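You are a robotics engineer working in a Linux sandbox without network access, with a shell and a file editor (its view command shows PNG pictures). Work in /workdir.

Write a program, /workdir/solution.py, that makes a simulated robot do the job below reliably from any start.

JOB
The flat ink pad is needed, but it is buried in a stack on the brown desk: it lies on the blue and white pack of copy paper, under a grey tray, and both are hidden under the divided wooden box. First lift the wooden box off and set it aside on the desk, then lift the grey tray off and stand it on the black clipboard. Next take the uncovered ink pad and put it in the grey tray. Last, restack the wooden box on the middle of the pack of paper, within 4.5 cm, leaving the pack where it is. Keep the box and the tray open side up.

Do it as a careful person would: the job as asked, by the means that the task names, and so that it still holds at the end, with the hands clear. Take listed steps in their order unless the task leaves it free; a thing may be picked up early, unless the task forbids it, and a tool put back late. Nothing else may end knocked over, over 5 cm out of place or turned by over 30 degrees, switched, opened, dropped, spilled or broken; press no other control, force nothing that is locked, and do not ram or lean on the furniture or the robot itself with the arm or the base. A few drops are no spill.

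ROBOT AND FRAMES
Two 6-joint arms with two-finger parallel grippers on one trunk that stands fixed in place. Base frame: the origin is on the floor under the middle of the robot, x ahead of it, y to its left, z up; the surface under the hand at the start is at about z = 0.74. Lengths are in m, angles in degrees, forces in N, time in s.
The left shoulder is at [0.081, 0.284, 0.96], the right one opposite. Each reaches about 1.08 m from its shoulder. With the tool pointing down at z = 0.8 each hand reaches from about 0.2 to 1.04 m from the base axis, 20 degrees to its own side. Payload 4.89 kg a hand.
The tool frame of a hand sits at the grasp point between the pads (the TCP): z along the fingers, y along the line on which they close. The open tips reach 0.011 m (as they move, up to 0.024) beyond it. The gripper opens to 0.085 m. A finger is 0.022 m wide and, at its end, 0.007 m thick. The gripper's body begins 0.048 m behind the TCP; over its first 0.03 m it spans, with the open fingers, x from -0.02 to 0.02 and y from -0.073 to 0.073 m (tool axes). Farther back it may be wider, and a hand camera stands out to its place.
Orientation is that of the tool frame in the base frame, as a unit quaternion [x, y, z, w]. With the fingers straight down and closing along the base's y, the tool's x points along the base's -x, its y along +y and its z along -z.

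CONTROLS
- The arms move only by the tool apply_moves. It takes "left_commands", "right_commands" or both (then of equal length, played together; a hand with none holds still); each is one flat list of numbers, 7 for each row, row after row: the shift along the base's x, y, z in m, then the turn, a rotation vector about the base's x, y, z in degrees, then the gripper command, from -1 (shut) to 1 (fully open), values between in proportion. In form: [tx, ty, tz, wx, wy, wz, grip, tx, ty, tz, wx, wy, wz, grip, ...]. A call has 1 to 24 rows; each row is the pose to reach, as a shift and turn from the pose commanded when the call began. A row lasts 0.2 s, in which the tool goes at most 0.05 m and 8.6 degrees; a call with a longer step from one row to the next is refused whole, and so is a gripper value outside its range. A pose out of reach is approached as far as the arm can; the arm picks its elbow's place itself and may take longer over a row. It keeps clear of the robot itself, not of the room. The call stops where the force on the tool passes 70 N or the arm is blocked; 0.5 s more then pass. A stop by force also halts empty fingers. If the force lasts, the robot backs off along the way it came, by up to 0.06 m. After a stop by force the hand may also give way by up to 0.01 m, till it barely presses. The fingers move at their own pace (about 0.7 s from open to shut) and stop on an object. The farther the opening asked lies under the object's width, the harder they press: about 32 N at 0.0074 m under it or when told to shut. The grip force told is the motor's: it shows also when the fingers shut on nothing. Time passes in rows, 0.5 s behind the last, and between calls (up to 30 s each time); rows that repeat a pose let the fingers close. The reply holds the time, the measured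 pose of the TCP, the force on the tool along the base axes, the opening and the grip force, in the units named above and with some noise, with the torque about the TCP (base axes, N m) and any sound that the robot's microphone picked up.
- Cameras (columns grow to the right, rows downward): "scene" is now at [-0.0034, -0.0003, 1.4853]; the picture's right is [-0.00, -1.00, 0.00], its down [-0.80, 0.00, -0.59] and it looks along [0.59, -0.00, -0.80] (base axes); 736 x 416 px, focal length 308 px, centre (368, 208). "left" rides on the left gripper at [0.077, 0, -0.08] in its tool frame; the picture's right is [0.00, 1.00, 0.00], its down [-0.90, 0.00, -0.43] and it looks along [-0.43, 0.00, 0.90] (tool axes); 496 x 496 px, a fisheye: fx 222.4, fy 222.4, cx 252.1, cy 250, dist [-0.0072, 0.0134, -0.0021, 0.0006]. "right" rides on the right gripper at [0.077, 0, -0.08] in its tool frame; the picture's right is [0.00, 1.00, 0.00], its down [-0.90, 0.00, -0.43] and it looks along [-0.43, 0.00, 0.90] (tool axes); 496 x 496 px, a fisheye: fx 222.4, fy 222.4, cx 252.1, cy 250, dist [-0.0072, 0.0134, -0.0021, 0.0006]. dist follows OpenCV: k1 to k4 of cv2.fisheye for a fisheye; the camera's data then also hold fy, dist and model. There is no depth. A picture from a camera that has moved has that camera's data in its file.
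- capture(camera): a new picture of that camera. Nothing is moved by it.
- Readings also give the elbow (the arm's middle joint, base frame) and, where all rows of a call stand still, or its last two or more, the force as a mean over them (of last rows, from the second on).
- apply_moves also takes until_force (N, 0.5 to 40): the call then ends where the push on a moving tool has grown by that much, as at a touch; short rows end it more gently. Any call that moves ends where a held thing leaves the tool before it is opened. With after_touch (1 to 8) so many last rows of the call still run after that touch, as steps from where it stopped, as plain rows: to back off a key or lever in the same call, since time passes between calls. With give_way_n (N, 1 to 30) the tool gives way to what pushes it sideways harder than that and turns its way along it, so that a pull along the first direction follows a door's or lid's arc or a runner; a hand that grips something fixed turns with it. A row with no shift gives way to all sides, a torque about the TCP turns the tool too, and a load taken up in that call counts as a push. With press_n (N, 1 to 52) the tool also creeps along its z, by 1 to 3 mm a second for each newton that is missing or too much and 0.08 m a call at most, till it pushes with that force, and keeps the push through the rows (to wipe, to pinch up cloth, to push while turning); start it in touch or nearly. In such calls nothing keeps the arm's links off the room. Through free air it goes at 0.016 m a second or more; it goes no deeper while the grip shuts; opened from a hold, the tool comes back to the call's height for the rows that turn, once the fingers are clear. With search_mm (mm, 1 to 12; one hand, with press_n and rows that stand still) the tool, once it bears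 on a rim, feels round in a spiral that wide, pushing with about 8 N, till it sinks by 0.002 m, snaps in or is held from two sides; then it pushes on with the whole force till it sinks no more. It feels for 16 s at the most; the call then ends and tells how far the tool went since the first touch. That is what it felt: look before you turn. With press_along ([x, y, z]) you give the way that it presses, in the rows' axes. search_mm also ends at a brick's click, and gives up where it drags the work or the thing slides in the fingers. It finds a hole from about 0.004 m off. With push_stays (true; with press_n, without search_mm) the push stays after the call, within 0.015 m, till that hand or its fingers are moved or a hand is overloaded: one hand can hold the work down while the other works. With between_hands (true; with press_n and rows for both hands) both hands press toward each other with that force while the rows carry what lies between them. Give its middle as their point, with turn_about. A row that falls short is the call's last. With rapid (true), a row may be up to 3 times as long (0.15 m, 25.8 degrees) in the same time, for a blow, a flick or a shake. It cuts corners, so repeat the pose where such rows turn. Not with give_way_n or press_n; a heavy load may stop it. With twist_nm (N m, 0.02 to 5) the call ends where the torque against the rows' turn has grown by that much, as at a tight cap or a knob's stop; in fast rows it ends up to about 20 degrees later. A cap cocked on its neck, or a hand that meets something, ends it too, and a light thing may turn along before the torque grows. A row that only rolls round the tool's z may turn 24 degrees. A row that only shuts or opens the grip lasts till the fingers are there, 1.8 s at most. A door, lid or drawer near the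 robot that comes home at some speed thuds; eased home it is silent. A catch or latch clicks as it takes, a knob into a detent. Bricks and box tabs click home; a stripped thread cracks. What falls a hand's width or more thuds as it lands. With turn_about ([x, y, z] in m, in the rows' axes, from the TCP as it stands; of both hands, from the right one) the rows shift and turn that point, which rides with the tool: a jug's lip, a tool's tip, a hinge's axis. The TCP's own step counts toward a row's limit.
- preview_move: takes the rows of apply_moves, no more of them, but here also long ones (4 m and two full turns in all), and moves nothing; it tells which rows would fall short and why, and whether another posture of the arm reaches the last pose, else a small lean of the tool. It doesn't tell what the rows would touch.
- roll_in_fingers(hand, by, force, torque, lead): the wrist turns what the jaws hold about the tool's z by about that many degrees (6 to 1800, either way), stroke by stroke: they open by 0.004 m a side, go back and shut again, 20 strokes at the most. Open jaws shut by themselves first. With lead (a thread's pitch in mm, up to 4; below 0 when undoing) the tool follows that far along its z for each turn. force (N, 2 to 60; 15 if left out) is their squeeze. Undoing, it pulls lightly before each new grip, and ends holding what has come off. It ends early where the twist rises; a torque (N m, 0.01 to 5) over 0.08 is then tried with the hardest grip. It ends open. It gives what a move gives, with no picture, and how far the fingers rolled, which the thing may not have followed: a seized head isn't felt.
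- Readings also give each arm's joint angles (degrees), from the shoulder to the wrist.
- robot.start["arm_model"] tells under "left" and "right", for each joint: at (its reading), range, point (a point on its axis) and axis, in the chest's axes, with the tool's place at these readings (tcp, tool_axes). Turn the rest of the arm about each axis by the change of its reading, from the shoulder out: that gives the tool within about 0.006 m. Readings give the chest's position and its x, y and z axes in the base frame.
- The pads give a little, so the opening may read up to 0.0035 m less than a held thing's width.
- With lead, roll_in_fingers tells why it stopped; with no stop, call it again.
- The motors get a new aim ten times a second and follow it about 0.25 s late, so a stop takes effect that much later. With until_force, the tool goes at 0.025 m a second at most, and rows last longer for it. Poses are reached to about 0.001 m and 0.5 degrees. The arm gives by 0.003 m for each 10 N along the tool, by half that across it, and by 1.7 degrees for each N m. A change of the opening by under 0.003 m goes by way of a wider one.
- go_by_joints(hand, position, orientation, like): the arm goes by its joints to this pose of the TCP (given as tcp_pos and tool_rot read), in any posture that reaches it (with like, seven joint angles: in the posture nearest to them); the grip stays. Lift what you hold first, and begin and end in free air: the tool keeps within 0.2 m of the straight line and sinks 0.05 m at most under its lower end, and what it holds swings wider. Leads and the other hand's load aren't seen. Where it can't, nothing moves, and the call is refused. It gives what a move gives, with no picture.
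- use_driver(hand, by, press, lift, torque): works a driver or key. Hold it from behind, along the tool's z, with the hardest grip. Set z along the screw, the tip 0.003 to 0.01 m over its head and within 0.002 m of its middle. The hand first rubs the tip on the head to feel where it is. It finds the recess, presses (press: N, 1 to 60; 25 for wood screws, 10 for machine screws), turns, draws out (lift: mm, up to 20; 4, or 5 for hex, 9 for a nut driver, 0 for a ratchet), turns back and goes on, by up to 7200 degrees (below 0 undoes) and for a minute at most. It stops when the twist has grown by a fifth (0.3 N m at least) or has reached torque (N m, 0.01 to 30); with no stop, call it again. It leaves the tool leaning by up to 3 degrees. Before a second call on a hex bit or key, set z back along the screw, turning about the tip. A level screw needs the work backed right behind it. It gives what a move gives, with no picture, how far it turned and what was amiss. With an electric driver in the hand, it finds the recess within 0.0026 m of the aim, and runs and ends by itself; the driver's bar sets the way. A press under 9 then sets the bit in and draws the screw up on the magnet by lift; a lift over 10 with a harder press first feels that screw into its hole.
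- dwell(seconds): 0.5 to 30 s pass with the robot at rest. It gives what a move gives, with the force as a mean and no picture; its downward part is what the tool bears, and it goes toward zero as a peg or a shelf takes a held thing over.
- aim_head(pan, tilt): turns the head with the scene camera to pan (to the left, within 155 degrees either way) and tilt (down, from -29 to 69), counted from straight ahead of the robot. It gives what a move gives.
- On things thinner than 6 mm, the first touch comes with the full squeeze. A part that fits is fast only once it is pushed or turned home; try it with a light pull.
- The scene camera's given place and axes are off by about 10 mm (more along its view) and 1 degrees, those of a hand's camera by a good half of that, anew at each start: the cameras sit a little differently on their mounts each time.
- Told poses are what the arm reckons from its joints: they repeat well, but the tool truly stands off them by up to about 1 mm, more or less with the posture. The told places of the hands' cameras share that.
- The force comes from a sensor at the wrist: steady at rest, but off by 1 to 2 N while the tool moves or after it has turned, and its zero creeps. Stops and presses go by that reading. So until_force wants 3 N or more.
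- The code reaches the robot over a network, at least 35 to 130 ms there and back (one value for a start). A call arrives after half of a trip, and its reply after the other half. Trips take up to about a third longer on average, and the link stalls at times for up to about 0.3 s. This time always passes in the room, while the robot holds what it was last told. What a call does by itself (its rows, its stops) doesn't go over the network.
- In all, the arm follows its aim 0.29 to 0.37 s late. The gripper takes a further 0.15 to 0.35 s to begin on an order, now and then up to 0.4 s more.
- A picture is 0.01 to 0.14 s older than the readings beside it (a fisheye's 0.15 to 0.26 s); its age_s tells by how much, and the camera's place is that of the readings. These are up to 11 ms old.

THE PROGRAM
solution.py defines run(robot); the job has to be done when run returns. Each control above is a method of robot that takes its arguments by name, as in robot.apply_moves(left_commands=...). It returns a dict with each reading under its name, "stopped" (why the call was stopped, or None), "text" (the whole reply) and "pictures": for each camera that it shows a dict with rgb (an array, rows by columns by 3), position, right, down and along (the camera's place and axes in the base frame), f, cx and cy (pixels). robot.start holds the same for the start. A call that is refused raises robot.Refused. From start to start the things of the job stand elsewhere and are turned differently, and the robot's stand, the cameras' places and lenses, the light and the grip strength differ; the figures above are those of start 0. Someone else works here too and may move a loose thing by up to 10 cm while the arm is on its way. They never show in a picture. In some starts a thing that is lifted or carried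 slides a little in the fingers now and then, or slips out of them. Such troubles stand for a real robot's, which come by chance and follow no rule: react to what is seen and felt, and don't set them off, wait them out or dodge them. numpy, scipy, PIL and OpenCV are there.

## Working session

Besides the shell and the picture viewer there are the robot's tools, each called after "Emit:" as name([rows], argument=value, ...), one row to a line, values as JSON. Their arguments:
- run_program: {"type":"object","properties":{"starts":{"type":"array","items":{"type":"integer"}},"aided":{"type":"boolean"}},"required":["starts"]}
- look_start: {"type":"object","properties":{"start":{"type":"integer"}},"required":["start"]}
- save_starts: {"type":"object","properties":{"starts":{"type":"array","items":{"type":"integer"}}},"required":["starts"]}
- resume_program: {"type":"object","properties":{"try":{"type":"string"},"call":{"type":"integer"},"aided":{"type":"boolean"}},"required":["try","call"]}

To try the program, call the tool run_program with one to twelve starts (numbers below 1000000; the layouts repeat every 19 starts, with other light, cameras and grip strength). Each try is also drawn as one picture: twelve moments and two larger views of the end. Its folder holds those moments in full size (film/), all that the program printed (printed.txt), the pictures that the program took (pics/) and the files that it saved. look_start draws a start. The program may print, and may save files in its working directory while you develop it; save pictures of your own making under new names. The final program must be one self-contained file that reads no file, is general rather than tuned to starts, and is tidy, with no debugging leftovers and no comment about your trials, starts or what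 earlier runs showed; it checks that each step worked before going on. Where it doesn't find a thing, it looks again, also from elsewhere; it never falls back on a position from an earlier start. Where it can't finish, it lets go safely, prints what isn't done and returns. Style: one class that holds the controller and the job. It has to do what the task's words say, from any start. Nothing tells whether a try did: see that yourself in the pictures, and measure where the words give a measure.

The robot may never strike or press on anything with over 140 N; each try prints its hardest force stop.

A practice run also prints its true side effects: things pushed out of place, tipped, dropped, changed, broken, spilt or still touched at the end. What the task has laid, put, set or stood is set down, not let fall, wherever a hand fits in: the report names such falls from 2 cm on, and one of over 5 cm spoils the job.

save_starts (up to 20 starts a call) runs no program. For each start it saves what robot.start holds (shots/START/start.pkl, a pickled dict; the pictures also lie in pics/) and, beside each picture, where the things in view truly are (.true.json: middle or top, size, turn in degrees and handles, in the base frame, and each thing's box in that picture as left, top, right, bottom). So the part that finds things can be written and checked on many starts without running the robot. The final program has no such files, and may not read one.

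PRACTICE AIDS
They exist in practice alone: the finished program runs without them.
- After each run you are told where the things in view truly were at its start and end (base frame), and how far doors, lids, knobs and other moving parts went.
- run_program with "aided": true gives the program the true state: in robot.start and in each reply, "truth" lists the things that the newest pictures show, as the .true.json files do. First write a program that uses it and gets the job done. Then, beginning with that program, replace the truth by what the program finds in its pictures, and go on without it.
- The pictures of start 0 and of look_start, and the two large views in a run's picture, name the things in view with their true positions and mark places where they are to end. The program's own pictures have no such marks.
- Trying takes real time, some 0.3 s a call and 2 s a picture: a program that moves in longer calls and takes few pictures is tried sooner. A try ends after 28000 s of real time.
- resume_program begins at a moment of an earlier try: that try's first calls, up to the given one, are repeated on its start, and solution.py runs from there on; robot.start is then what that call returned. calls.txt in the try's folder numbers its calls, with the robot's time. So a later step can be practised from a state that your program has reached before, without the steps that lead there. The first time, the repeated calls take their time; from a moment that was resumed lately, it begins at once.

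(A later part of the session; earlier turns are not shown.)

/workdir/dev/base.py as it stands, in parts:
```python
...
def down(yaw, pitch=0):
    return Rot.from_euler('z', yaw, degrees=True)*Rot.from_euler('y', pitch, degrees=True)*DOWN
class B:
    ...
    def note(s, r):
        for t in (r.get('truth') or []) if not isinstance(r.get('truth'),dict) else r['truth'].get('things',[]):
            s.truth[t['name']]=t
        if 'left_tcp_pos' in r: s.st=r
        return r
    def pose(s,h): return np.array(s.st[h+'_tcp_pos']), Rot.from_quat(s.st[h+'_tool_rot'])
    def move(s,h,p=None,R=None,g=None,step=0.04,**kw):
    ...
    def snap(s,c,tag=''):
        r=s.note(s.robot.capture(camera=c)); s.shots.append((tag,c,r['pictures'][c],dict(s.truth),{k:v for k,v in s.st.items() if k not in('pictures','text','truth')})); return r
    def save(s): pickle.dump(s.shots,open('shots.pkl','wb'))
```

Emit:
run_program(starts=[0], aided=true)

```text
start 0: the program ran to its end; ended at 19 s after 13 calls; force stops 0; side effects: none; picture: runs/003_start0/film.png
truly, at the start (base frame, m): divided box middle [0.555, 0.137, 0.892], turned 0.0 degrees; brown desk middle [0.52, -0.415, 0.37], turned -90.0 degrees; ball tray middle [0.55, 0.132, 0.825], turned 0.0 degrees; clipboard middle [0.437, 0.384, 0.746], turned -176.0 degrees; ream of paper middle [0.5, 0.13, 0.766], turned 0.0 degrees; computer mouse middle [0.479, -0.278, 0.758], turned -78.0 degrees; computer power button middle [0.427, -0.385, 0.817], slid to -0.0 (shut 0.0, open 0.003); clipboard clip middle [0.336, 0.377, 0.751], turned to -0.0 degrees (shut 0.0, open 30.0)
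truly, at the end (base frame, m): divided box middle [0.555, 0.137, 0.892], turned 0.0 degrees; brown desk middle [0.52, -0.415, 0.37], turned -90.0 degrees; ball tray middle [0.55, 0.132, 0.825], turned 0.0 degrees; clipboard middle [0.437, 0.384, 0.746], turned -176.0 degrees; ream of paper middle [0.5, 0.13, 0.766], turned 0.0 degrees; clipboard clip middle [0.336, 0.377, 0.751], turned to -0.0 degrees (shut 0.0, open 30.0)
truly, parts that move: computer power button slides from 0 (shut) to 3 (open) mm: -0 at the start, -0 to -0 on the way, -0 at the end; clipboard clip turns from 0 (shut) to 30 (open) degrees: -0 at the start, -0 to -0 on the way, -0 at the end
arm was blocked (forearm on something outside); the commanded pose is now the measured one []
taken
dict_keys(['stopped', 'text', 'taken', 'truth', 'pictures'])
right t 8.4 pos [0.5502, -0.1, 1.0501] err [-0.0002  0.     -0.0001] F [0.5, 0.7, -0.7] M [-0.12, 0.07, -0.01] w 0.0852 0.1 None []
right t 10.7 pos [0.3595, 0.1306, 0.9798] err [ 0.0005 -0.0006  0.0002] F [0.4, 0.6, -0.4] M [-0.07, 0.04, -0.01] w 0.0852 0.1 None []
right t 11.9 pos [0.3596, 0.1295, 1.0502] err [ 0.0004  0.0005 -0.0002] F [-0.1, 0.1, -0.2] M [0.0, -0.01, -0.03] w 0.0852 0.0 None []
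right t 13.6 pos [0.5556, 0.1368, 1.0493] err [-0.0006  0.0002  0.0007] F [-0.9, -0.4, 0.0] M [0.06, -0.13, -0.03] w 0.0852 0.1 None []
right t 15.2 pos [0.5555, 0.1372, 1.0008] err [-0.0005 -0.0002 -0.0008] F [-0.6, 0.1, -0.4] M [-0.03, -0.07, 0.01] w 0.0852 0.1 None []
right t 18.4 pos [0.5547, 0.1369, 1.0] err [0.0003 0.0001 0.    ] F [-0.4, 3.2, -0.8] M [-0.5, -0.06, -0.11] w 0.0852 0.0 None []
{'divided box': {'name': 'divided box', 'centre': [0.555, 0.137, 0.892], 'size': [0.2, 0.36, 0.098], 'yaw': 0.0, 'tilt': 6, 'foot_top_z': [0.825, 0.958]}, 'brown desk': {'name': 'brown desk', 'centre': [0.52, -0.415, 0.37], 'size': [1.83, 0.47, 0.74], 'yaw': -90.0, 'tilt': 0, 'foot_top_z': [0.0, 0.74]}, 'ball tray': {'name': 'ball tray', 'centre': [0.55, 0.132, 0.825], 'size': [0.16, 0.22, 0.035], 'yaw': 0.0, 'tilt': 6, 'foot_top_z': [0.797, 0.854]}, 'clipboard': {'name': 'clipboard', 'centre': [0.437, 0.384, 0.746], 'size': [0.26, 0.17, 0.013], 'yaw': -176.0, 'tilt': 0, 'foot_top_z': [0.74, 0.752]}, 'ream of paper': {'name': 'ream of paper', 'centre': [0.5, 0.13, 0.766], 'size': [0.3, 0.212, 0.052], 'yaw': 0.0, 'tilt': 0, 'foot_top_z': [0.74, 0.792]}, 'computer mouse': {'name': 'computer mouse', 'centre': [0.479, -0.278, 0.758], 'size': [0.06, 0.108, 0.037], 'yaw': -78.0, 'tilt': 0, 'foot_top_z': [0.74, 0.777]}, 'computer power button': {'name': 'computer power button', 'centre': [0.427, -0.385, 0.817], 'handles': [[0.431, -0.385, 0.817]], 'moves': 'slides', 'axis': [-0.97, -0.23, 0.0], 'now': -0.0, 'shut_open': [0.0, 0.003]}, 'clipboard clip': {'name': 'clipboard clip', 'centre': [0.336, 0.377, 0.751], 'moves': 'turns', 'axis': [0.07, -1.0, 0.0], 'pivot': [0.321, 0.376, 0.749], 'now': -0.0, 'shut_open': [0.0, 30.0]}, 'mouse cord': {'name': 'mouse cord', 'centre': [0.358, -0.41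, 0.751], 'corners': [[0.425, -0.289, 0.745], [0.338, -0.324, 0.742], [0.38, -0.569, 0.774], [0.38, -0.569, 0.774]], 'top_z': 0.774}}
```

```bash
cd /workdir; cut -c1-400 runs/003_start0/printed.txt | head -50; cat runs/003_start0/calls.txt | cut -c1-200; ls runs/003_start0 runs/003_start0/*/
```

```text
[{'name': 'divided box', 'centre': [0.555, 0.137, 0.892], 'size': [0.2, 0.36, 0.098], 'yaw': 0.0, 'tilt': 6, 'foot_top_z': [0.825, 0.958]}, {'name': 'brown desk', 'centre': [0.52, -0.415, 0.37], 'size': [1.83, 0.47, 0.74], 'yaw': -90.0, 'tilt': 0, 'foot_top_z': [0.0, 0.74]}, {'name': 'ball tray', 'centre': [0.55, 0.132, 0.825], 'size': [0.16, 0.22, 0.035], 'yaw': 0.0, 'tilt': 6, 'foot_top_z': [0.7
left t 1.9 pos [0.4495, 0.5498, 1.0996] err [0.0005 0.0002 0.0004] F [0.3, 0.1, -0.1] M [0.01, 0.02, 0.01] w 0.0852 0.1 None []
t: 1.9
left_tcp_pos: [0.4495, 0.5498, 1.0996]
left_tool_rot: [0.0, 1.0, -0.001, 0.003]
left_wrist_force: [0.3, 0.1, -0.1]
left_moment: [0.01, 0.02, 0.01]
left_grip_width: 0.0852
left_grasp_force: 0.1
left_joint angles: [-37.6, -14.1, 0.0, 108.6, 94.6, 89.8, -37.7]
left_elbow: [-0.0181, 0.3509, 1.3719]
right_tcp_pos: [0.5539, -0.0857, 1.0637]
right_tool_rot: [0.0, 1.0, 0.001, 0.0]
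right_wrist_force: [-0.3, 0.1, 0.0]
right_moment: [0.0, -0.03, 0.0]
right_grip_width: 0.0852
right_grasp_force: 0.0
right_joint angles: [21.1, 12.9, 0.0, 87.2, 100.2, 89.9, 21.1]
right_elbow: [0.1459, -0.379, 1.374]
left joints allow a turn about the tool's z of: [130.0, -210.0]
chest position: [0.0, -0.0001, 0.9602]
chest axes: [[1.0, 0.0001, 0.0001], [-0.0001, 1.0, 0.0], [-0.0001, 0.0, 1.0]]
head pan, tilt: [-0.2, 53.6]
dict_keys(['stopped', 'text', 't', 'left_tcp_pos', 'left_tool_rot', 'left_wrist_force', 'left_moment', 'left_grip_width', 'left_grasp_force', 'left_joint angles', 'left_elbow', 'right_tcp_pos', 'right_tool_rot', 'right_wrist_force', 'right_moment', 'right_grip_width', 'right_grasp_force', 'right_joint angles', 'right_elbow', "left joints allow a turn about the tool's z of", 'chest position', 'ches
right t 5.6 pos [0.559, -0.1334, 0.9736] err [-0.009  -0.0166 -0.0436] F [-0.7, 3.1, -0.6] M [-0.43, -0.1, -0.16] w 0.0852 0.1 stopped in row 12 (right hand): the arm was blocked (forearm on something outside); the commanded pose is now the measured one []
taken
dict_keys(['stopped', 'text', 'taken', 'truth', 'pictures'])
right t 8.4 pos [0.5502, -0.1, 1.0501] err [-0.0002  0.     -0.0001] F [0.5, 0.7, -0.7] M [-0.12, 0.07, -0.01] w 0.0852 0.1 None []
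right t 10.7 pos [0.3595, 0.1306, 0.9798] err [ 0.0005 -0.0006  0.0002] F [0.4, 0.6, -0.4] M [-0.07, 0.04, -0.01] w 0.0852 0.1 None []
right t 11.9 pos [0.3596, 0.1295, 1.0502] err [ 0.0004  0.0005 -0.0002] F [-0.1, 0.1, -0.2] M [0.0, -0.01, -0.03] w 0.0852 0.0 None []
right t 13.6 pos [0.5556, 0.1368, 1.0493] err [-0.0006  0.0002  0.0007] F [-0.9, -0.4, 0.0] M [0.06, -0.13, -0.03] w 0.0852 0.1 None []
right t 15.2 pos [0.5555, 0.1372, 1.0008] err [-0.0005 -0.0002 -0.0008] F [-0.6, 0.1, -0.4] M [-0.03, -0.07, 0.01] w 0.0852 0.1 None []
right t 18.4 pos [0.5547, 0.1369, 1.0] err [0.0003 0.0001 0.    ] F [-0.4, 3.2, -0.8] M [-0.5, -0.06, -0.11] w 0.0852 0.0 None []
{'divided box': {'name': 'divided box', 'centre': [0.555, 0.137, 0.892], 'size': [0.2, 0.36, 0.098], 'yaw': 0.0, 'tilt': 6, 'foot_top_z': [0.825, 0.958]}, 'brown desk': {'name': 'brown desk', 'centre': [0.52, -0.415, 0.37], 'size': [1.83, 0.47, 0.74], 'yaw': -90.0, 'tilt': 0, 'foot_top_z': [0.0, 0.74]}, 'ball tray': {'name': 'ball tray', 'centre': [0.55, 0.132, 0.825], 'size': [0.16, 0.22, 0.035],
1 1.9 s apply_moves
2 5.6 s apply_moves
3 5.7 s capture
4 8.4 s apply_moves
5 10.7 s apply_moves
6 10.8 s capture
7 11.9 s apply_moves
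8 13.6 s apply_moves
9 13.7 s capture
10 15.2 s apply_moves
11 15.3 s capture
12 18.4 s apply_moves
13 18.5 s capture
runs/003_start0:
calls.txt
film
film.png
pics
printed.txt
shots.pkl
solution.py

runs/003_start0/film/:
00_0s.png
01_0s.png
02_6s.png
03_6s.png
04_6s.png
05_11s.png
06_11s.png
07_18s.png
08_18s.png
09_18s.png
10_19s.png
11_19s.png

runs/003_start0/pics/:
000_left.json
000_left.png
000_right.json
000_right.png
000_scene.json
000_scene.png
004_right.json
004_right.png
008_right.json
008_right.png
011_right.json
011_right.png
013_right.json
013_right.png
016_right.json
016_right.png
```

View /workdir/runs/003_start0/film.png

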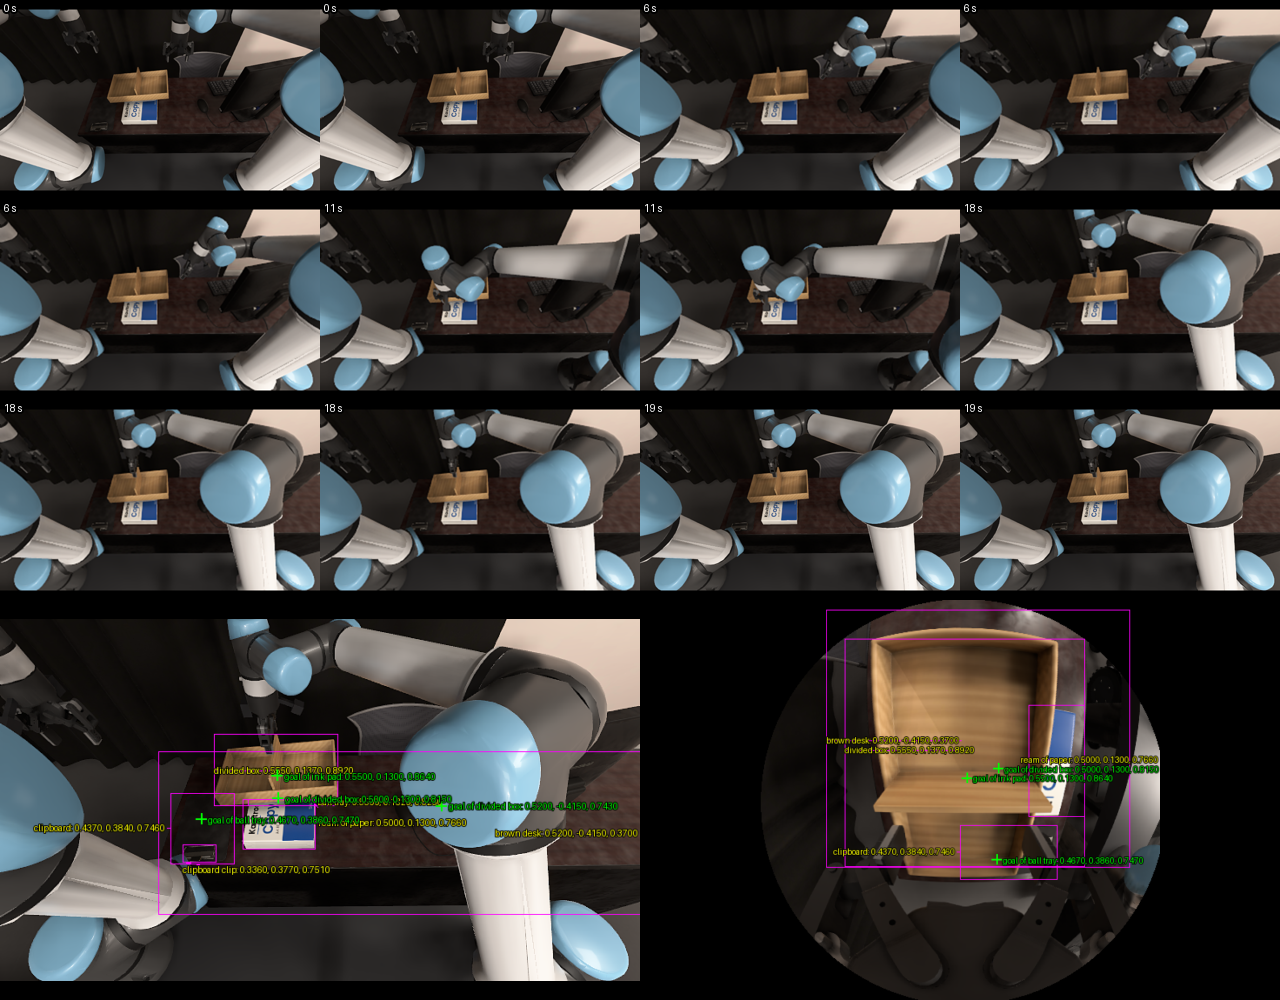

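```bash
cd /workdir; cat > dev/sheet.py <<'EOF'
import sys,cv2,numpy as np
def sheet(ims,out,cols=3,scale=1):
    h=max(i.shape[0] for i in ims); w=max(i.shape[1] for i in ims)
    ims=[cv2.copyMakeBorder(i,0,h-i.shape[0],0,w-i.shape[1],0) for i in ims]
    while len(ims)%cols: ims.append(ims[0]*0)
    a=np.vstack([np.hstack(ims[i:i+cols]) for i in range(0,len(ims),cols)])
    if scale!=1: a=cv2.resize(a,None,fx=scale,fy=scale,interpolation=cv2.INTER_AREA if scale<1 else cv2.INTER_CUBIC)
    cv2.imwrite(out,a)
if __name__=='__main__':
    ims=[]
    for f in sys.argv[3:]:
        im=cv2.imread(f); cv2.putText(im,f.split('/')[-1][:-4],(2,14),0,.5,(0,255,0),1); ims.append(im)
    sheet(ims,'v/t.png',int(sys.argv[1]),float(sys.argv[2]))
EOF
python3 dev/sheet.py 3 1 runs/003_start0/pics/0{04,08,11,13,16}_right.png
```

```text
(no output)
```

View /workdir/v/t.png

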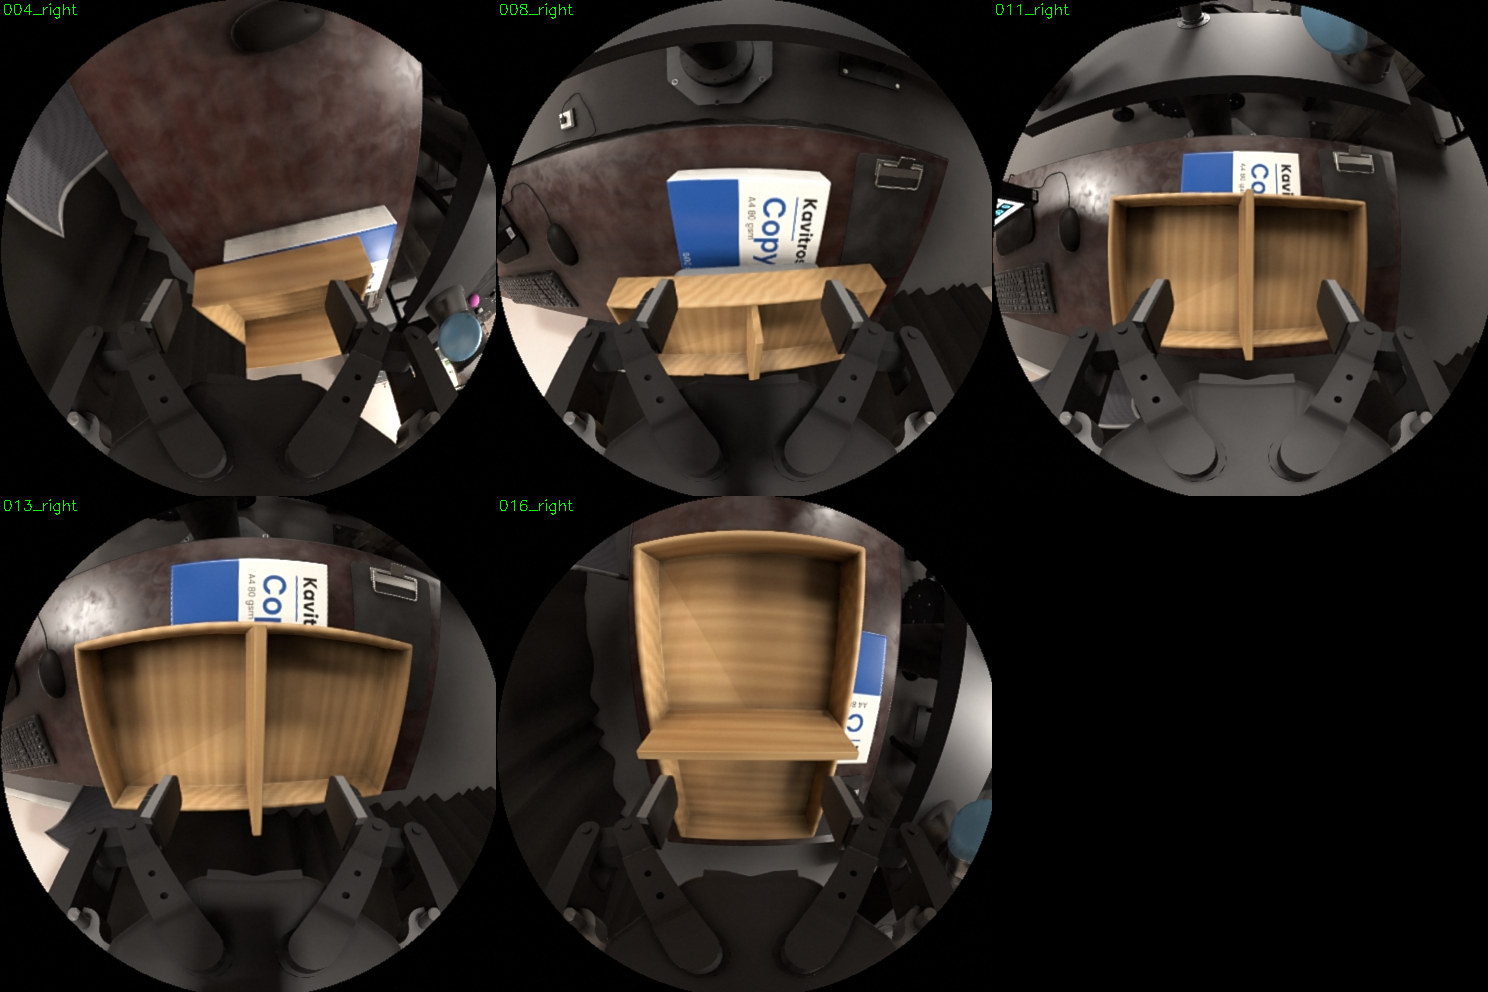

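```bash
cd /workdir; cat dev/base.py > solution.py; cat >> solution.py <<'EOF'
def run(robot):
    b=B(robot); L='left'
    c=np.array(b.truth['divided box']['centre'])
    b.move('right',[0.5,-0.1,1.25]); b.move('right',[0.35,-0.4,1.3])
    T=Rot.from_euler('x',-5.7,degrees=True); n=T.apply([0,0,1])
    b.move(L,c+n*0.15,T*down(0)); b.snap(L)
    b.move(L,c+n*0.02,T*down(0),g=0.2,step=0.02); b.snap(L)
    b.move(L,g=-1); b.snap(L)
    b.move(L,b.pose(L)[0]+[0,0,0.03],step=0.01); print(b.note(robot.dwell(seconds=1))['text'])
    b.move(L,R=down(0)); b.snap(L)
    b.move(L,[0.53,-0.107,b.pose(L)[0][2]],down(-90)); b.snap(L); b.snap('scene')
    b.move(L,[0.53,-0.107,0.74+0.069+0.015],step=0.02); b.snap(L)
    r=b.move(L,[0.53,-0.107,0.74+0.069-0.015],step=0.003,until_force=5); print(r['text'])
    b.move(L,g=0.2)
    b.move(L,[0.53,-0.107,0.95],g=0.2)
    b.move(L,[0.55,0.13,1.0],down(0),g=1); b.snap(L); b.snap('scene')
    b.move(L,[0.55,0.13,0.93],down(0,25)); b.snap(L)
    b.move(L,[0.55,0.13,0.90],down(0,0)); b.snap(L)
    b.move(L,[0.55,0.13,0.90],down(-90,0)); b.snap(L)
    b.move(L,[0.55,0.33,0.90],down(-90,-20)); b.snap(L)
    b.move(L,[0.55,0.33,0.80],down(-90,-40)); b.snap(L)
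    b.move(L,[0.55,0.33,0.92],down(-90,0))
    b.move(L,[0.40,0.13,0.92],down(0,0))
    b.move(L,[0.40,0.13,0.85],down(0,-35)); b.snap(L)
    for t in b.truth.values(): print(t)
    b.save()
EOF
```

```text
(no output)
```

Emit:
run_program(starts=[0], aided=true)

```text
start 0: the program ran to its end; ended at 44 s after 37 calls; force stops 0; side effects: none; picture: runs/004_start0/film.png
truly, at the start (base frame, m): divided box middle [0.555, 0.137, 0.892], turned 0.0 degrees; brown desk middle [0.52, -0.415, 0.37], turned -90.0 degrees; ball tray middle [0.55, 0.132, 0.825], turned 0.0 degrees; clipboard middle [0.437, 0.384, 0.746], turned -176.0 degrees; ream of paper middle [0.5, 0.13, 0.766], turned 0.0 degrees; computer mouse middle [0.479, -0.278, 0.758], turned -78.0 degrees; computer power button middle [0.427, -0.385, 0.817], slid to -0.0 (shut 0.0, open 0.003); clipboard clip middle [0.336, 0.377, 0.751], turned to -0.0 degrees (shut 0.0, open 30.0)
truly, at the end (base frame, m): divided box middle [0.53, -0.107, 0.789], turned -89.0 degrees; brown desk middle [0.52, -0.415, 0.37], turned -90.0 degrees; ball tray middle [0.55, 0.132, 0.825], turned 0.0 degrees; clipboard middle [0.437, 0.384, 0.746], turned -176.0 degrees; ink pad middle [0.55, 0.13, 0.8], turned 0.0 degrees; ream of paper middle [0.5, 0.13, 0.766], turned 0.0 degrees; clipboard clip middle [0.336, 0.377, 0.751], turned to -0.0 degrees (shut 0.0, open 30.0); computer screen middle [0.442, -0.57, 0.964], turned to -0.2 degrees (shut 0.0, open 12.0); computer mouse middle [0.479, -0.278, 0.758], turned -78.0 degrees
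truly, parts that move: computer power button slides from 0 (shut) to 3 (open) mm: -0 at the start, -0 to -0 on the way, -0 at the end; clipboard clip turns from 0 (shut) to 30 (open) degrees: -0 at the start, -0 to -0 on the way, -0 at the end; computer screen turns from 0 (shut) to 12 (open) degrees: -0.2 at the start, -0.2 to -0.2 on the way, -0.2 at the end
99, 0.9001] err [-0.0004  0.0001 -0.0001] F [0.7, 0.1, -0.1] M [0.01, 0.09, -0.02] w 0.0852 0.0 None []
left t 36.0 pos [0.5502, 0.3303, 0.9003] err [-0.0002 -0.0003 -0.0003] F [-0.3, -0.1, 0.3] M [0.05, -0.09, -0.03] w 0.0852 0.1 None []
left t 37.6 pos [0.55, 0.33, 0.8004] err [ 0.      0.     -0.0004] F [-0.6, -0.7, 1.1] M [0.17, -0.07, 0.0] w 0.0852 0.1 None []
left t 39.4 pos [0.5493, 0.3305, 0.9193] err [ 0.0007 -0.0005  0.0007] F [0.0, 0.3, -0.2] M [-0.02, -0.03, -0.03] w 0.0852 0.0 None []
left t 42.5 pos [0.4003, 0.1296, 0.9198] err [-0.0003  0.0004  0.0002] F [-0.9, -4.1, -1.0] M [0.63, -0.03, -0.11] w 0.0852 0.1 None []
left t 44.2 pos [0.4003, 0.1299, 0.8505] err [-0.0003  0.0001 -0.0005] F [-2.2, -5.7, -0.1] M [0.72, -0.23, 0.32] w 0.0852 0.1 None []
{'name': 'divided box', 'centre': [0.53, -0.107, 0.789], 'size': [0.2, 0.36, 0.098], 'yaw': -89.0, 'tilt': 0, 'foot_top_z': [0.74, 0.838]}
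{'name': 'brown desk', 'centre': [0.52, -0.415, 0.37], 'size': [1.83, 0.47, 0.74], 'yaw': -90.0, 'tilt': 0, 'foot_top_z': [0.0, 0.74]}
{'name': 'ball tray', 'centre': [0.55, 0.132, 0.825], 'size': [0.16, 0.22, 0.035], 'yaw': 0.0, 'tilt': 6, 'foot_top_z': [0.797, 0.854]}
{'name': 'clipboard', 'centre': [0.437, 0.384, 0.746], 'size': [0.26, 0.17, 0.013], 'yaw': -176.0, 'tilt': 0, 'foot_top_z': [0.74, 0.752]}
{'name': 'ream of paper', 'centre': [0.5, 0.13, 0.766], 'size': [0.3, 0.212, 0.052], 'yaw': 0.0, 'tilt': 0, 'foot_top_z': [0.74, 0.792]}
{'name': 'computer mouse', 'centre': [0.479, -0.278, 0.758], 'size': [0.06, 0.108, 0.037], 'yaw': -78.0, 'tilt': 0, 'foot_top_z': [0.74, 0.777]}
{'name': 'computer power button', 'centre': [0.427, -0.385, 0.817], 'handles': [[0.431, -0.385, 0.817]], 'moves': 'slides', 'axis': [-0.97, -0.23, 0.0], 'now': -0.0, 'shut_open': [0.0, 0.003]}
{'name': 'clipboard clip', 'centre': [0.336, 0.377, 0.751], 'moves': 'turns', 'axis': [0.07, -1.0, 0.0], 'pivot': [0.321, 0.376, 0.749], 'now': -0.0, 'shut_open': [0.0, 30.0]}
{'name': 'computer screen', 'centre': [0.442, -0.57, 0.964], 'handles': [[0.453, -0.567, 1.127]], 'moves': 'turns', 'axis': [0.23, -0.97, 0.0], 'pivot': [0.399, -0.58, 0.974], 'now': -0.2, 'shut_open': [0.0, 12.0]}
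{'name': 'mouse cord', 'centre': [0.358, -0.41, 0.751], 'corners': [[0.425, -0.289, 0.745], [0.338, -0.324, 0.742], [0.38, -0.569, 0.774], [0.38, -0.569, 0.774]], 'top_z': 0.774}
{'name': 'ink pad', 'centre': [0.55, 0.13, 0.8], 'size': [0.11, 0.144, 0.016], 'yaw': 0.0, 'tilt': 0, 'foot_top_z': [0.792, 0.808]}
```

```bash
cd /workdir; grep -E "^(left|right) t|force|moment" runs/004_start0/printed.txt | cut -c1-250 | head -24; python3 dev/sheet.py 3 1 $(ls runs/004_start0/pics/*left.png | tail -9)
```

```text
right t 1.7 pos [0.4995, -0.0998, 1.25] err [ 0.0005 -0.0002  0.    ] F [-0.5, 0.3, -0.5] M [-0.05, -0.07, -0.01] w 0.0852 0.0 None []
right t 4.2 pos [0.3503, -0.3996, 1.2998] err [-0.0003 -0.0004  0.0002] F [0.2, 0.5, -0.4] M [-0.08, 0.04, 0.0] w 0.0852 0.1 None []
left t 6.1 pos [0.5548, 0.1519, 1.0407] err [ 0.0002 -0.      0.0006] F [0.1, -0.2, -0.1] M [0.01, 0.01, 0.01] w 0.0852 0.0 None []
left t 8.3 pos [0.5555, 0.1388, 0.9122] err [-0.0005  0.0002 -0.0003] F [-0.3, -0.4, 0.3] M [0.06, -0.05, 0.01] w 0.0512 0.1 None []
left t 9.9 pos [0.5552, 0.1388, 0.9127] err [ 0.0003  0.     -0.0005] F [0.1, 0.1, 1.5] M [-0.02, 0.06, 0.0] w 0.0081 31.9 None []
left t 11.5 pos [0.5549, 0.1391, 0.9422] err [ 0.0003 -0.0003  0.0005] F [0.6, -0.6, -5.9] M [0.11, 0.06, 0.01] w 0.0081 32.0 None []
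left_wrist_force: [0.2, -0.7, -6.1]
left_mean force: [0.24, -0.66, -5.96]
left_moment: [0.12, 0.01, 0.01]
left_grasp_force: 32.0
right_wrist_force: [-0.2, 0.3, 0.0]
right_mean force: [-0.1, 0.63, -0.36]
right_moment: [-0.06, -0.03, 0.0]
right_grasp_force: 0.0
left t 14.0 pos [0.5555, 0.139, 0.9423] err [-0.0005  0.     -0.0002] F [-0.1, -0.1, -5.8] M [0.02, -0.01, 0.0] w 0.0081 32.2 None []
left t 17.2 pos [0.5296, -0.1068, 0.9426] err [ 0.0004 -0.0002 -0.0003] F [1.1, 4.7, -5.7] M [-0.67, 0.11, 0.1] w 0.0081 32.1 None []
left t 19.3 pos [0.5305, -0.1072, 0.8238] err [-0.0005  0.0002  0.0002] F [1.4, 4.7, -4.9] M [-0.7, 0.15, 0.13] w 0.0081 32.0 None []
left t 21.4 pos [0.5302, -0.1073, 0.8103] err [-0.0002  0.0003 -0.0163] F [-0.4, 0.0, -5.6] M [0.0, -0.13, 0.0] w 0.0081 32.2 stopped in row 7 (left hand): the force on the tool changed by as much as was asked; the commanded pose now lies on the row'
left_wrist_force: [-0.4, 0.0, -5.6]
left_moment: [0.0, -0.13, 0.0]
left_grasp_force: 32.2
right_wrist_force: [0.2, 0.1, 0.4]
right_moment: [-0.01, 0.03, 0.0]
right_grasp_force: 0.0
```

View /workdir/v/t.png

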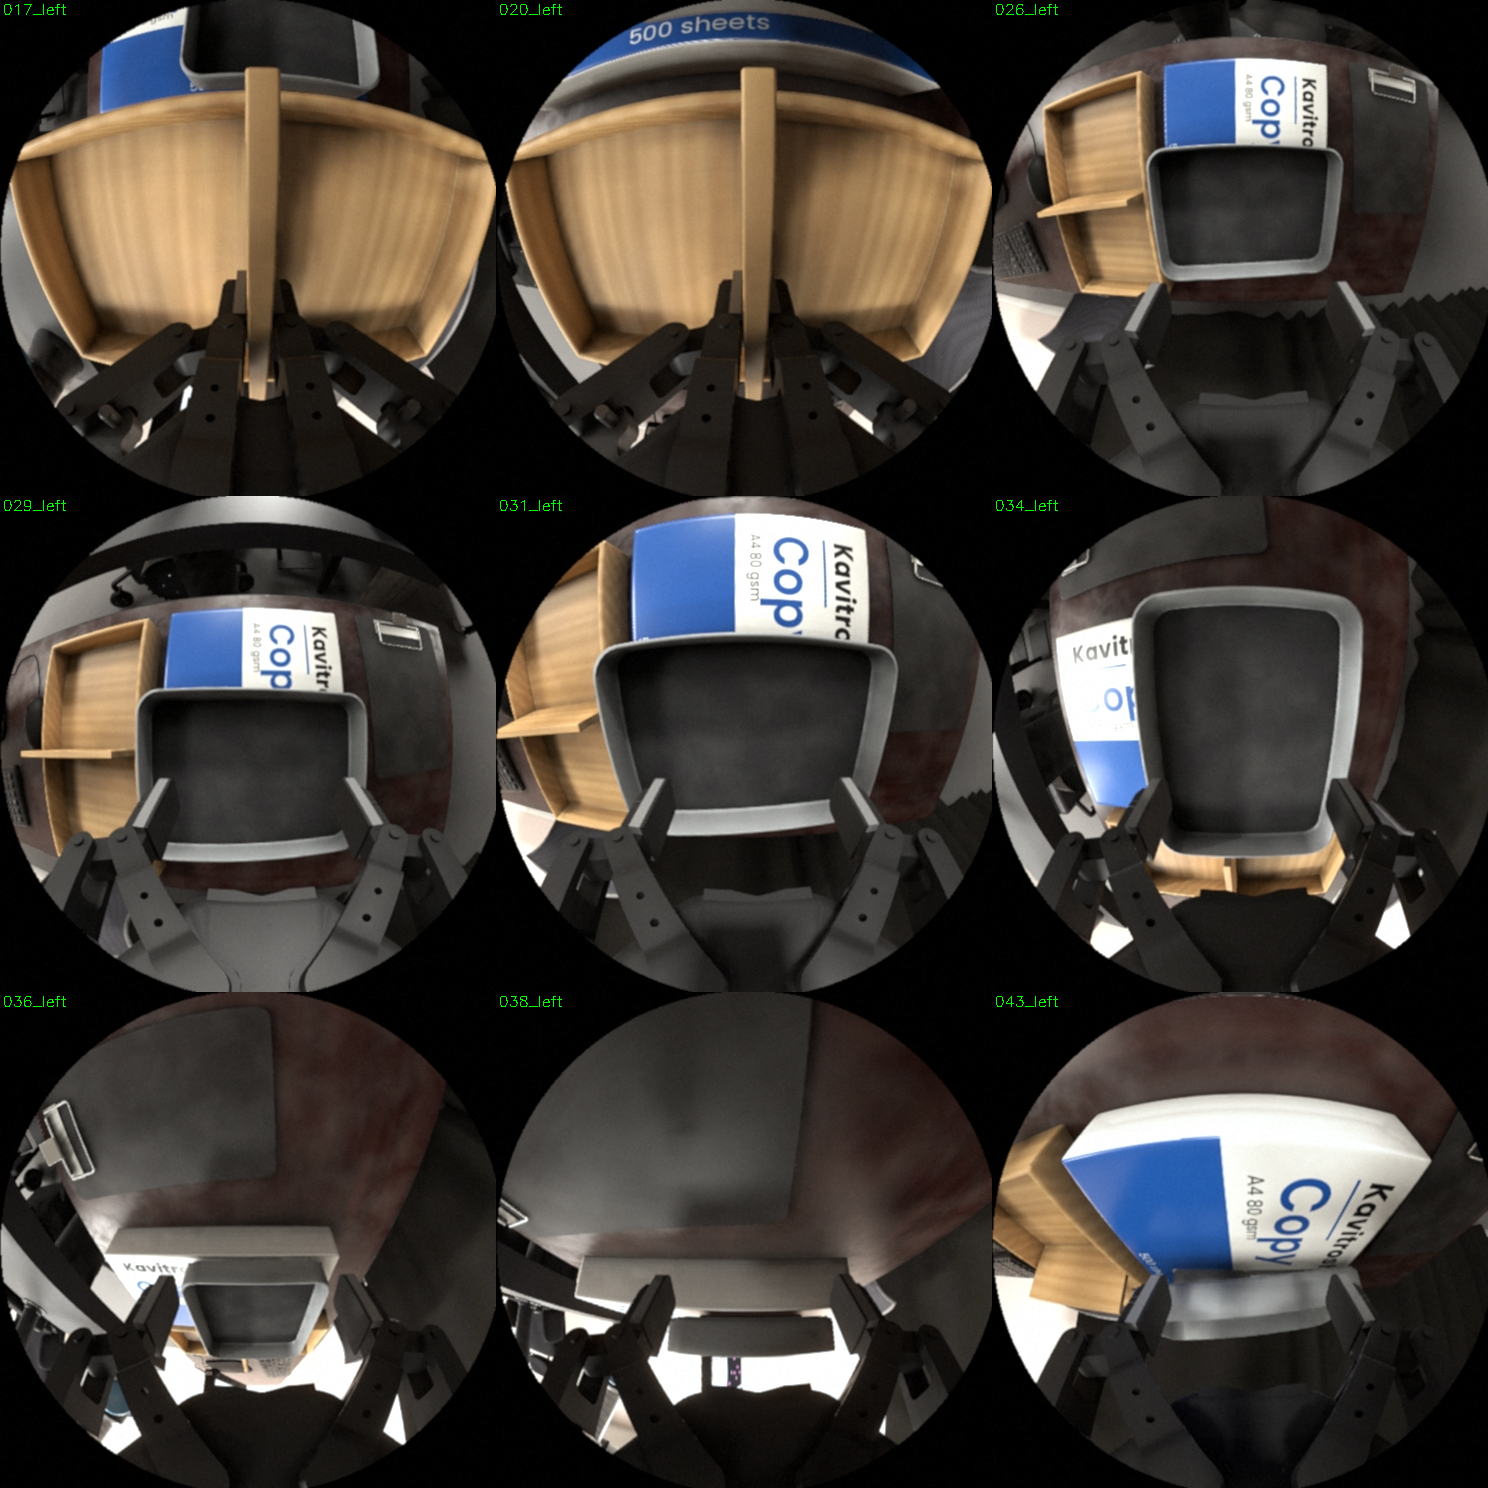

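```bash
cd /workdir; tail -22 runs/004_start0/calls.txt | tr '\n' ';'; cat dev/base.py > solution.py; cat >> solution.py <<'EOF'
def run(robot):
    b=B(robot); L='left'
    c=np.array([0.55,0.132,0.825])
    T=Rot.from_euler('x',-5.7,degrees=True); n=T.apply([0,0,1])
    g=c+T.apply([-0.079,0,0.0175-0.003])
    b.move(L,g+n*0.08,T*down(-90),g=0); b.snap(L)
    b.move(L,g,step=0.01,until_force=8); b.snap(L)
    b.move(L,g=-1); b.snap(L)
    b.move(L,b.pose(L)[0]+[0,0,0.04],step=0.01); print(b.note(robot.dwell(seconds=1))['left_mean force'])
    b.move(L,R=down(-90)); b.snap(L); print(b.truth['ball tray'])
    cb=np.array([0.437,0.384,0.744]); a=np.radians(4); u=np.array([np.cos(a),np.sin(a),0]); v=np.array([-u[1],u[0],0])
    t=cb+0.036*u-0.079*v
    b.move(L,[t[0],t[1],b.pose(L)[0][2]],down(4)); b.snap(L); b.snap('scene'); print(b.truth['ball tray'])
    b.move(L,t+[0,0,0.032+0.02],step=0.02); b.snap(L); print(b.truth['ball tray'])
    r=b.move(L,t+[0,0,0.032-0.015],step=0.003,until_force=5); b.snap(L); print(b.truth['ball tray'])
    b.move(L,g=-0.3)
    b.move(L,t+[0,0,0.2]); b.snap(L); print(b.truth['ball tray'])
    b.move(L,[0.55,0.13,1.0],down(0),g=1); b.snap(L); b.snap('scene')
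    b.move(L,[0.55,0.13,0.87],down(0,25)); b.snap(L)
    b.move(L,[0.55,0.13,0.85],down(0,0)); b.snap(L)
    b.move(L,[0.55,0.13,0.85],down(-90,0)); b.snap(L)
    b.move(L,[0.55,0.17,0.84],down(-90,-30)); b.snap(L)
    b.move(L,[0.55,0.13,0.88],down(0,0))
    b.move(L,[0.53,0.13,0.84],down(0,-35)); b.snap(L)
    for t in b.truth.values(): print(t)
    b.save()
EOF
```

```text
16 19.3 s apply_moves;17 19.4 s capture;18 21.4 s apply_moves;19 22.9 s apply_moves;20 24.4 s apply_moves;21 27.5 s apply_moves;22 27.6 s capture;23 27.7 s capture;24 29.2 s apply_moves;25 29.3 s capture;26 30.8 s apply_moves;27 30.9 s capture;28 34.0 s apply_moves;29 34.1 s capture;30 36.0 s apply_moves;31 36.1 s capture;32 37.6 s apply_moves;33 37.7 s capture;34 39.4 s apply_moves;35 42.5 s apply_moves;36 44.2 s apply_moves;37 44.3 s capture;
```

Emit:
resume_program(try="runs/004_start0", call=28, aided=true)

```text
start 0: the program ran to its end; ended at 72 s after 34 calls; force stops 0; side effects: none; picture: runs/005_start0/film.png
truly, at the start (base frame, m): divided box middle [0.555, 0.137, 0.892], turned 0.0 degrees; brown desk middle [0.52, -0.415, 0.37], turned -90.0 degrees; ball tray middle [0.55, 0.132, 0.825], turned 0.0 degrees; clipboard middle [0.437, 0.384, 0.746], turned -176.0 degrees; ream of paper middle [0.5, 0.13, 0.766], turned 0.0 degrees; computer mouse middle [0.479, -0.278, 0.758], turned -78.0 degrees; computer power button middle [0.427, -0.385, 0.817], slid to -0.0 (shut 0.0, open 0.003); clipboard clip middle [0.336, 0.377, 0.751], turned to -0.0 degrees (shut 0.0, open 30.0)
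truly, at the end (base frame, m): divided box middle [0.53, -0.107, 0.789], turned -89.0 degrees; brown desk middle [0.52, -0.415, 0.37], turned -90.0 degrees; ball tray middle [0.546, 0.129, 0.825], turned 0.0 degrees; clipboard middle [0.438, 0.376, 0.746], turned -176.0 degrees; ream of paper middle [0.5, 0.13, 0.766], turned 0.0 degrees; clipboard clip middle [0.337, 0.369, 0.751], turned to -0.0 degrees (shut 0.0, open 30.0); computer screen middle [0.442, -0.57, 0.964], turned to -0.2 degrees (shut 0.0, open 12.0); computer mouse middle [0.479, -0.278, 0.758], turned -78.0 degrees
truly, parts that move: computer power button slides from 0 (shut) to 3 (open) mm: -0 at the start, -0 to -0 on the way, -0 at the end; clipboard clip turns from 0 (shut) to 30 (open) degrees: -0 at the start, -0 to -0 on the way, -0 at the end; computer screen turns from 0 (shut) to 12 (open) degrees: -0.2 at the start, -0.2 to -0.2 on the way, -0.2 at the end
06 -0.0005  0.0009] F [-0.2, 0.3, -0.4] M [-0.06, -0.05, 0.0] w 0.03 0.0 None []
{'name': 'ball tray', 'centre': [0.546, 0.129, 0.825], 'size': [0.16, 0.22, 0.035], 'yaw': 0.0, 'tilt': 0, 'foot_top_z': [0.808, 0.843]}
left t 59.2 pos [0.5502, 0.1296, 1.0002] err [-0.0002  0.0004 -0.0002] F [-0.6, 0.7, -0.5] M [-0.13, -0.08, 0.02] w 0.0852 0.1 None []
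left t 61.0 pos [0.5501, 0.1307, 0.8701] err [-0.0001 -0.0007 -0.0001] F [0.2, 1.2, -1.1] M [-0.16, 0.1, 0.12] w 0.0852 0.1 None []
left t 62.6 pos [0.5498, 0.1292, 0.8502] err [ 0.0002  0.0008 -0.0002] F [-0.7, 0.0, 0.0] M [-0.02, -0.11, 0.02] w 0.0852 0.0 None []
left t 65.8 pos [0.5497, 0.13, 0.8502] err [ 0.0003  0.     -0.0002] F [1.1, 5.4, 1.2] M [-0.78, 0.08, 0.09] w 0.0852 0.0 None []
left t 67.4 pos [0.5509, 0.1705, 0.8399] err [-0.0009 -0.0005  0.0001] F [0.2, 5.5, 1.5] M [-0.58, -0.05, 0.07] w 0.0852 0.1 None []
left t 70.6 pos [0.5494, 0.1297, 0.8799] err [0.0006 0.0003 0.0001] F [-0.1, -0.4, -0.4] M [0.05, 0.0, 0.0] w 0.0852 0.0 None []
left t 72.3 pos [0.5305, 0.1302, 0.8407] err [-0.0005 -0.0002 -0.0007] F [-1.0, -0.5, 1.3] M [0.07, -0.02, 0.03] w 0.0852 0.0 None []
{'name': 'divided box', 'centre': [0.53, -0.107, 0.789], 'size': [0.2, 0.36, 0.098], 'yaw': -89.0, 'tilt': 0, 'foot_top_z': [0.74, 0.838]}
{'name': 'brown desk', 'centre': [0.52, -0.415, 0.37], 'size': [1.83, 0.47, 0.74], 'yaw': -90.0, 'tilt': 0, 'foot_top_z': [0.0, 0.74]}
{'name': 'ball tray', 'centre': [0.546, 0.129, 0.825], 'size': [0.16, 0.22, 0.035], 'yaw': 0.0, 'tilt': 0, 'foot_top_z': [0.808, 0.843]}
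{'name': 'clipboard', 'centre': [0.438, 0.376, 0.746], 'size': [0.26, 0.17, 0.013], 'yaw': -176.0, 'tilt': 0, 'foot_top_z': [0.74, 0.752]}
{'name': 'ream of paper', 'centre': [0.5, 0.13, 0.766], 'size': [0.3, 0.212, 0.052], 'yaw': 0.0, 'tilt': 0, 'foot_top_z': [0.74, 0.792]}
{'name': 'clipboard clip', 'centre': [0.337, 0.369, 0.751], 'moves': 'turns', 'axis': [0.06, -1.0, 0.0], 'pivot': [0.322, 0.368, 0.749], 'now': -0.0, 'shut_open': [0.0, 30.0]}
{'name': 'computer screen', 'centre': [0.442, -0.57, 0.964], 'handles': [[0.453, -0.567, 1.127]], 'moves': 'turns', 'axis': [0.23, -0.97, 0.0], 'pivot': [0.399, -0.58, 0.974], 'now': -0.2, 'shut_open': [0.0, 12.0]}
{'name': 'computer mouse', 'centre': [0.479, -0.278, 0.758], 'size': [0.06, 0.108, 0.037], 'yaw': -78.0, 'tilt': 0, 'foot_top_z': [0.74, 0.777]}
{'name': 'ink pad', 'centre': [0.55, 0.13, 0.8], 'size': [0.11, 0.144, 0.016], 'yaw': 0.0, 'tilt': 0, 'foot_top_z': [0.792, 0.808]}
```

```bash
cd /workdir; cut -c1-250 runs/005_start0/printed.txt | head -17; python3 dev/sheet.py 3 0.8 $(ls runs/005_start0/pics/*left.png | tail -14 | head -6)
```

```text
left t 36.0 pos [0.4709, 0.1421, 0.9195] err [ 0.0001 -0.0007 -0.0005] F [0.0, -0.3, 0.2] M [0.07, -0.03, -0.05] w 0.0424 0.0 None []
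left t 40.0 pos [0.4708, 0.1329, 0.8388] err [0.0002 0.0005 0.0006] F [-0.6, 0.3, -0.1] M [-0.07, -0.04, 0.02] w 0.0424 0.1 None []
left t 41.8 pos [0.4708, 0.133, 0.8389] err [ 0.     -0.0001 -0.0001] F [-0.5, 0.3, 0.2] M [-0.03, -0.08, 0.07] w 0.0029 27.5 None []
left t 43.6 pos [0.4707, 0.1331, 0.8797] err [ 0.0001 -0.0001 -0.0008] F [-0.6, 0.3, -0.2] M [-0.06, -0.06, -0.01] w 0.0 25.8 None []
[-0.75, 0.15, 0.0]
left t 46.0 pos [0.4706, 0.133, 0.8793] err [0.0001 0.0001 0.    ] F [0.1, 0.2, -0.2] M [-0.02, 0.03, 0.02] w 0.0 25.6 stopped in row 1 (left hand): the held thing left the tool; the commanded pose is now the measured one []
{'name': 'ball tray', 'centre': [0.546, 0.129, 0.825], 'size': [0.16, 0.22, 0.035], 'yaw': 0.0, 'tilt': 0, 'foot_top_z': [0.808, 0.843]}
left t 49.1 pos [0.4784, 0.3077, 0.8794] err [ 0.      0.     -0.0001] F [-1.3, -4.9, -0.4] M [0.72, -0.1, -0.08] w 0.0 25.8 None []
{'name': 'ball tray', 'centre': [0.546, 0.129, 0.825], 'size': [0.16, 0.22, 0.035], 'yaw': 0.0, 'tilt': 0, 'foot_top_z': [0.808, 0.843]}
left t 51.0 pos [0.4789, 0.3075, 0.7954] err [-0.0005  0.0002  0.0006] F [-1.4, -5.0, -1.0] M [0.72, -0.12, -0.09] w 0.0 26.1 None []
{'name': 'ball tray', 'centre': [0.546, 0.129, 0.825], 'size': [0.16, 0.22, 0.035], 'yaw': 0.0, 'tilt': 0, 'foot_top_z': [0.808, 0.843]}
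left t 54.1 pos [0.4787, 0.3076, 0.7681] err [-0.0003  0.0001 -0.0071] F [-0.7, -0.3, 0.7] M [-0.03, -0.08, 0.02] w 0.0 26.3 stopped in row 12 (left hand): the force on the tool changed by as much as was asked; the commanded pose now lies on the row'
{'name': 'ball tray', 'centre': [0.546, 0.129, 0.825], 'size': [0.16, 0.22, 0.035], 'yaw': 0.0, 'tilt': 0, 'foot_top_z': [0.808, 0.843]}
left t 55.5 pos [0.4786, 0.3076, 0.7681] err [0.0001 0.     0.    ] F [-0.7, -0.4, 0.1] M [0.05, -0.09, 0.0] w 0.03 0.0 None []
left t 57.2 pos [0.4778, 0.3082, 0.9431] err [ 0.0006 -0.0005  0.0009] F [-0.2, 0.3, -0.4] M [-0.06, -0.05, 0.0] w 0.03 0.0 None []
{'name': 'ball tray', 'centre': [0.546, 0.129, 0.825], 'size': [0.16, 0.22, 0.035], 'yaw': 0.0, 'tilt': 0, 'foot_top_z': [0.808, 0.843]}
left t 59.2 pos [0.5502, 0.1296, 1.0002] err [-0.0002  0.0004 -0.0002] F [-0.6, 0.7, -0.5] M [-0.13, -0.08, 0.02] w 0.0852 0.1 None []
```

View /workdir/v/t.png

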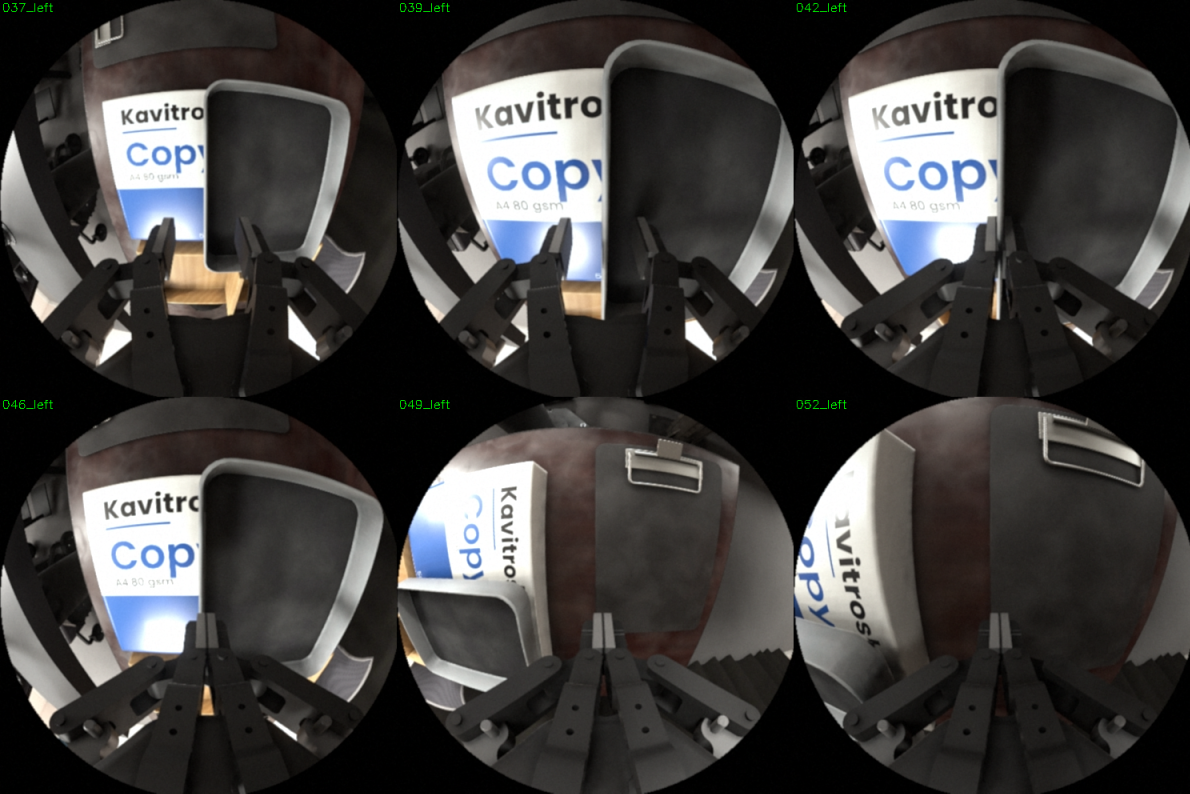

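```bash
cd /workdir; cat dev/base.py > solution.py; cat >> solution.py <<'EOF'
def run(robot):
    b=B(robot); L='left'
    c=np.array([0.55,0.132,0.825])
    T=Rot.from_euler('x',-5.7,degrees=True); n=T.apply([0,0,1])
    g=c+T.apply([-0.079,0,0.0175-0.003])
    b.move(L,g+n*0.08,T*down(-90),g=0)
    b.move(L,g,step=0.01,until_force=8)
    b.move(L,g=-1); b.snap(L); print(b.truth['ball tray'])
    for k in range(8):
        b.move(L,b.pose(L)[0]+[0,0,0.005],step=0.003); b.snap(L); print(b.truth['ball tray'])
    b.save()
EOF
```

```text
(no output)
```

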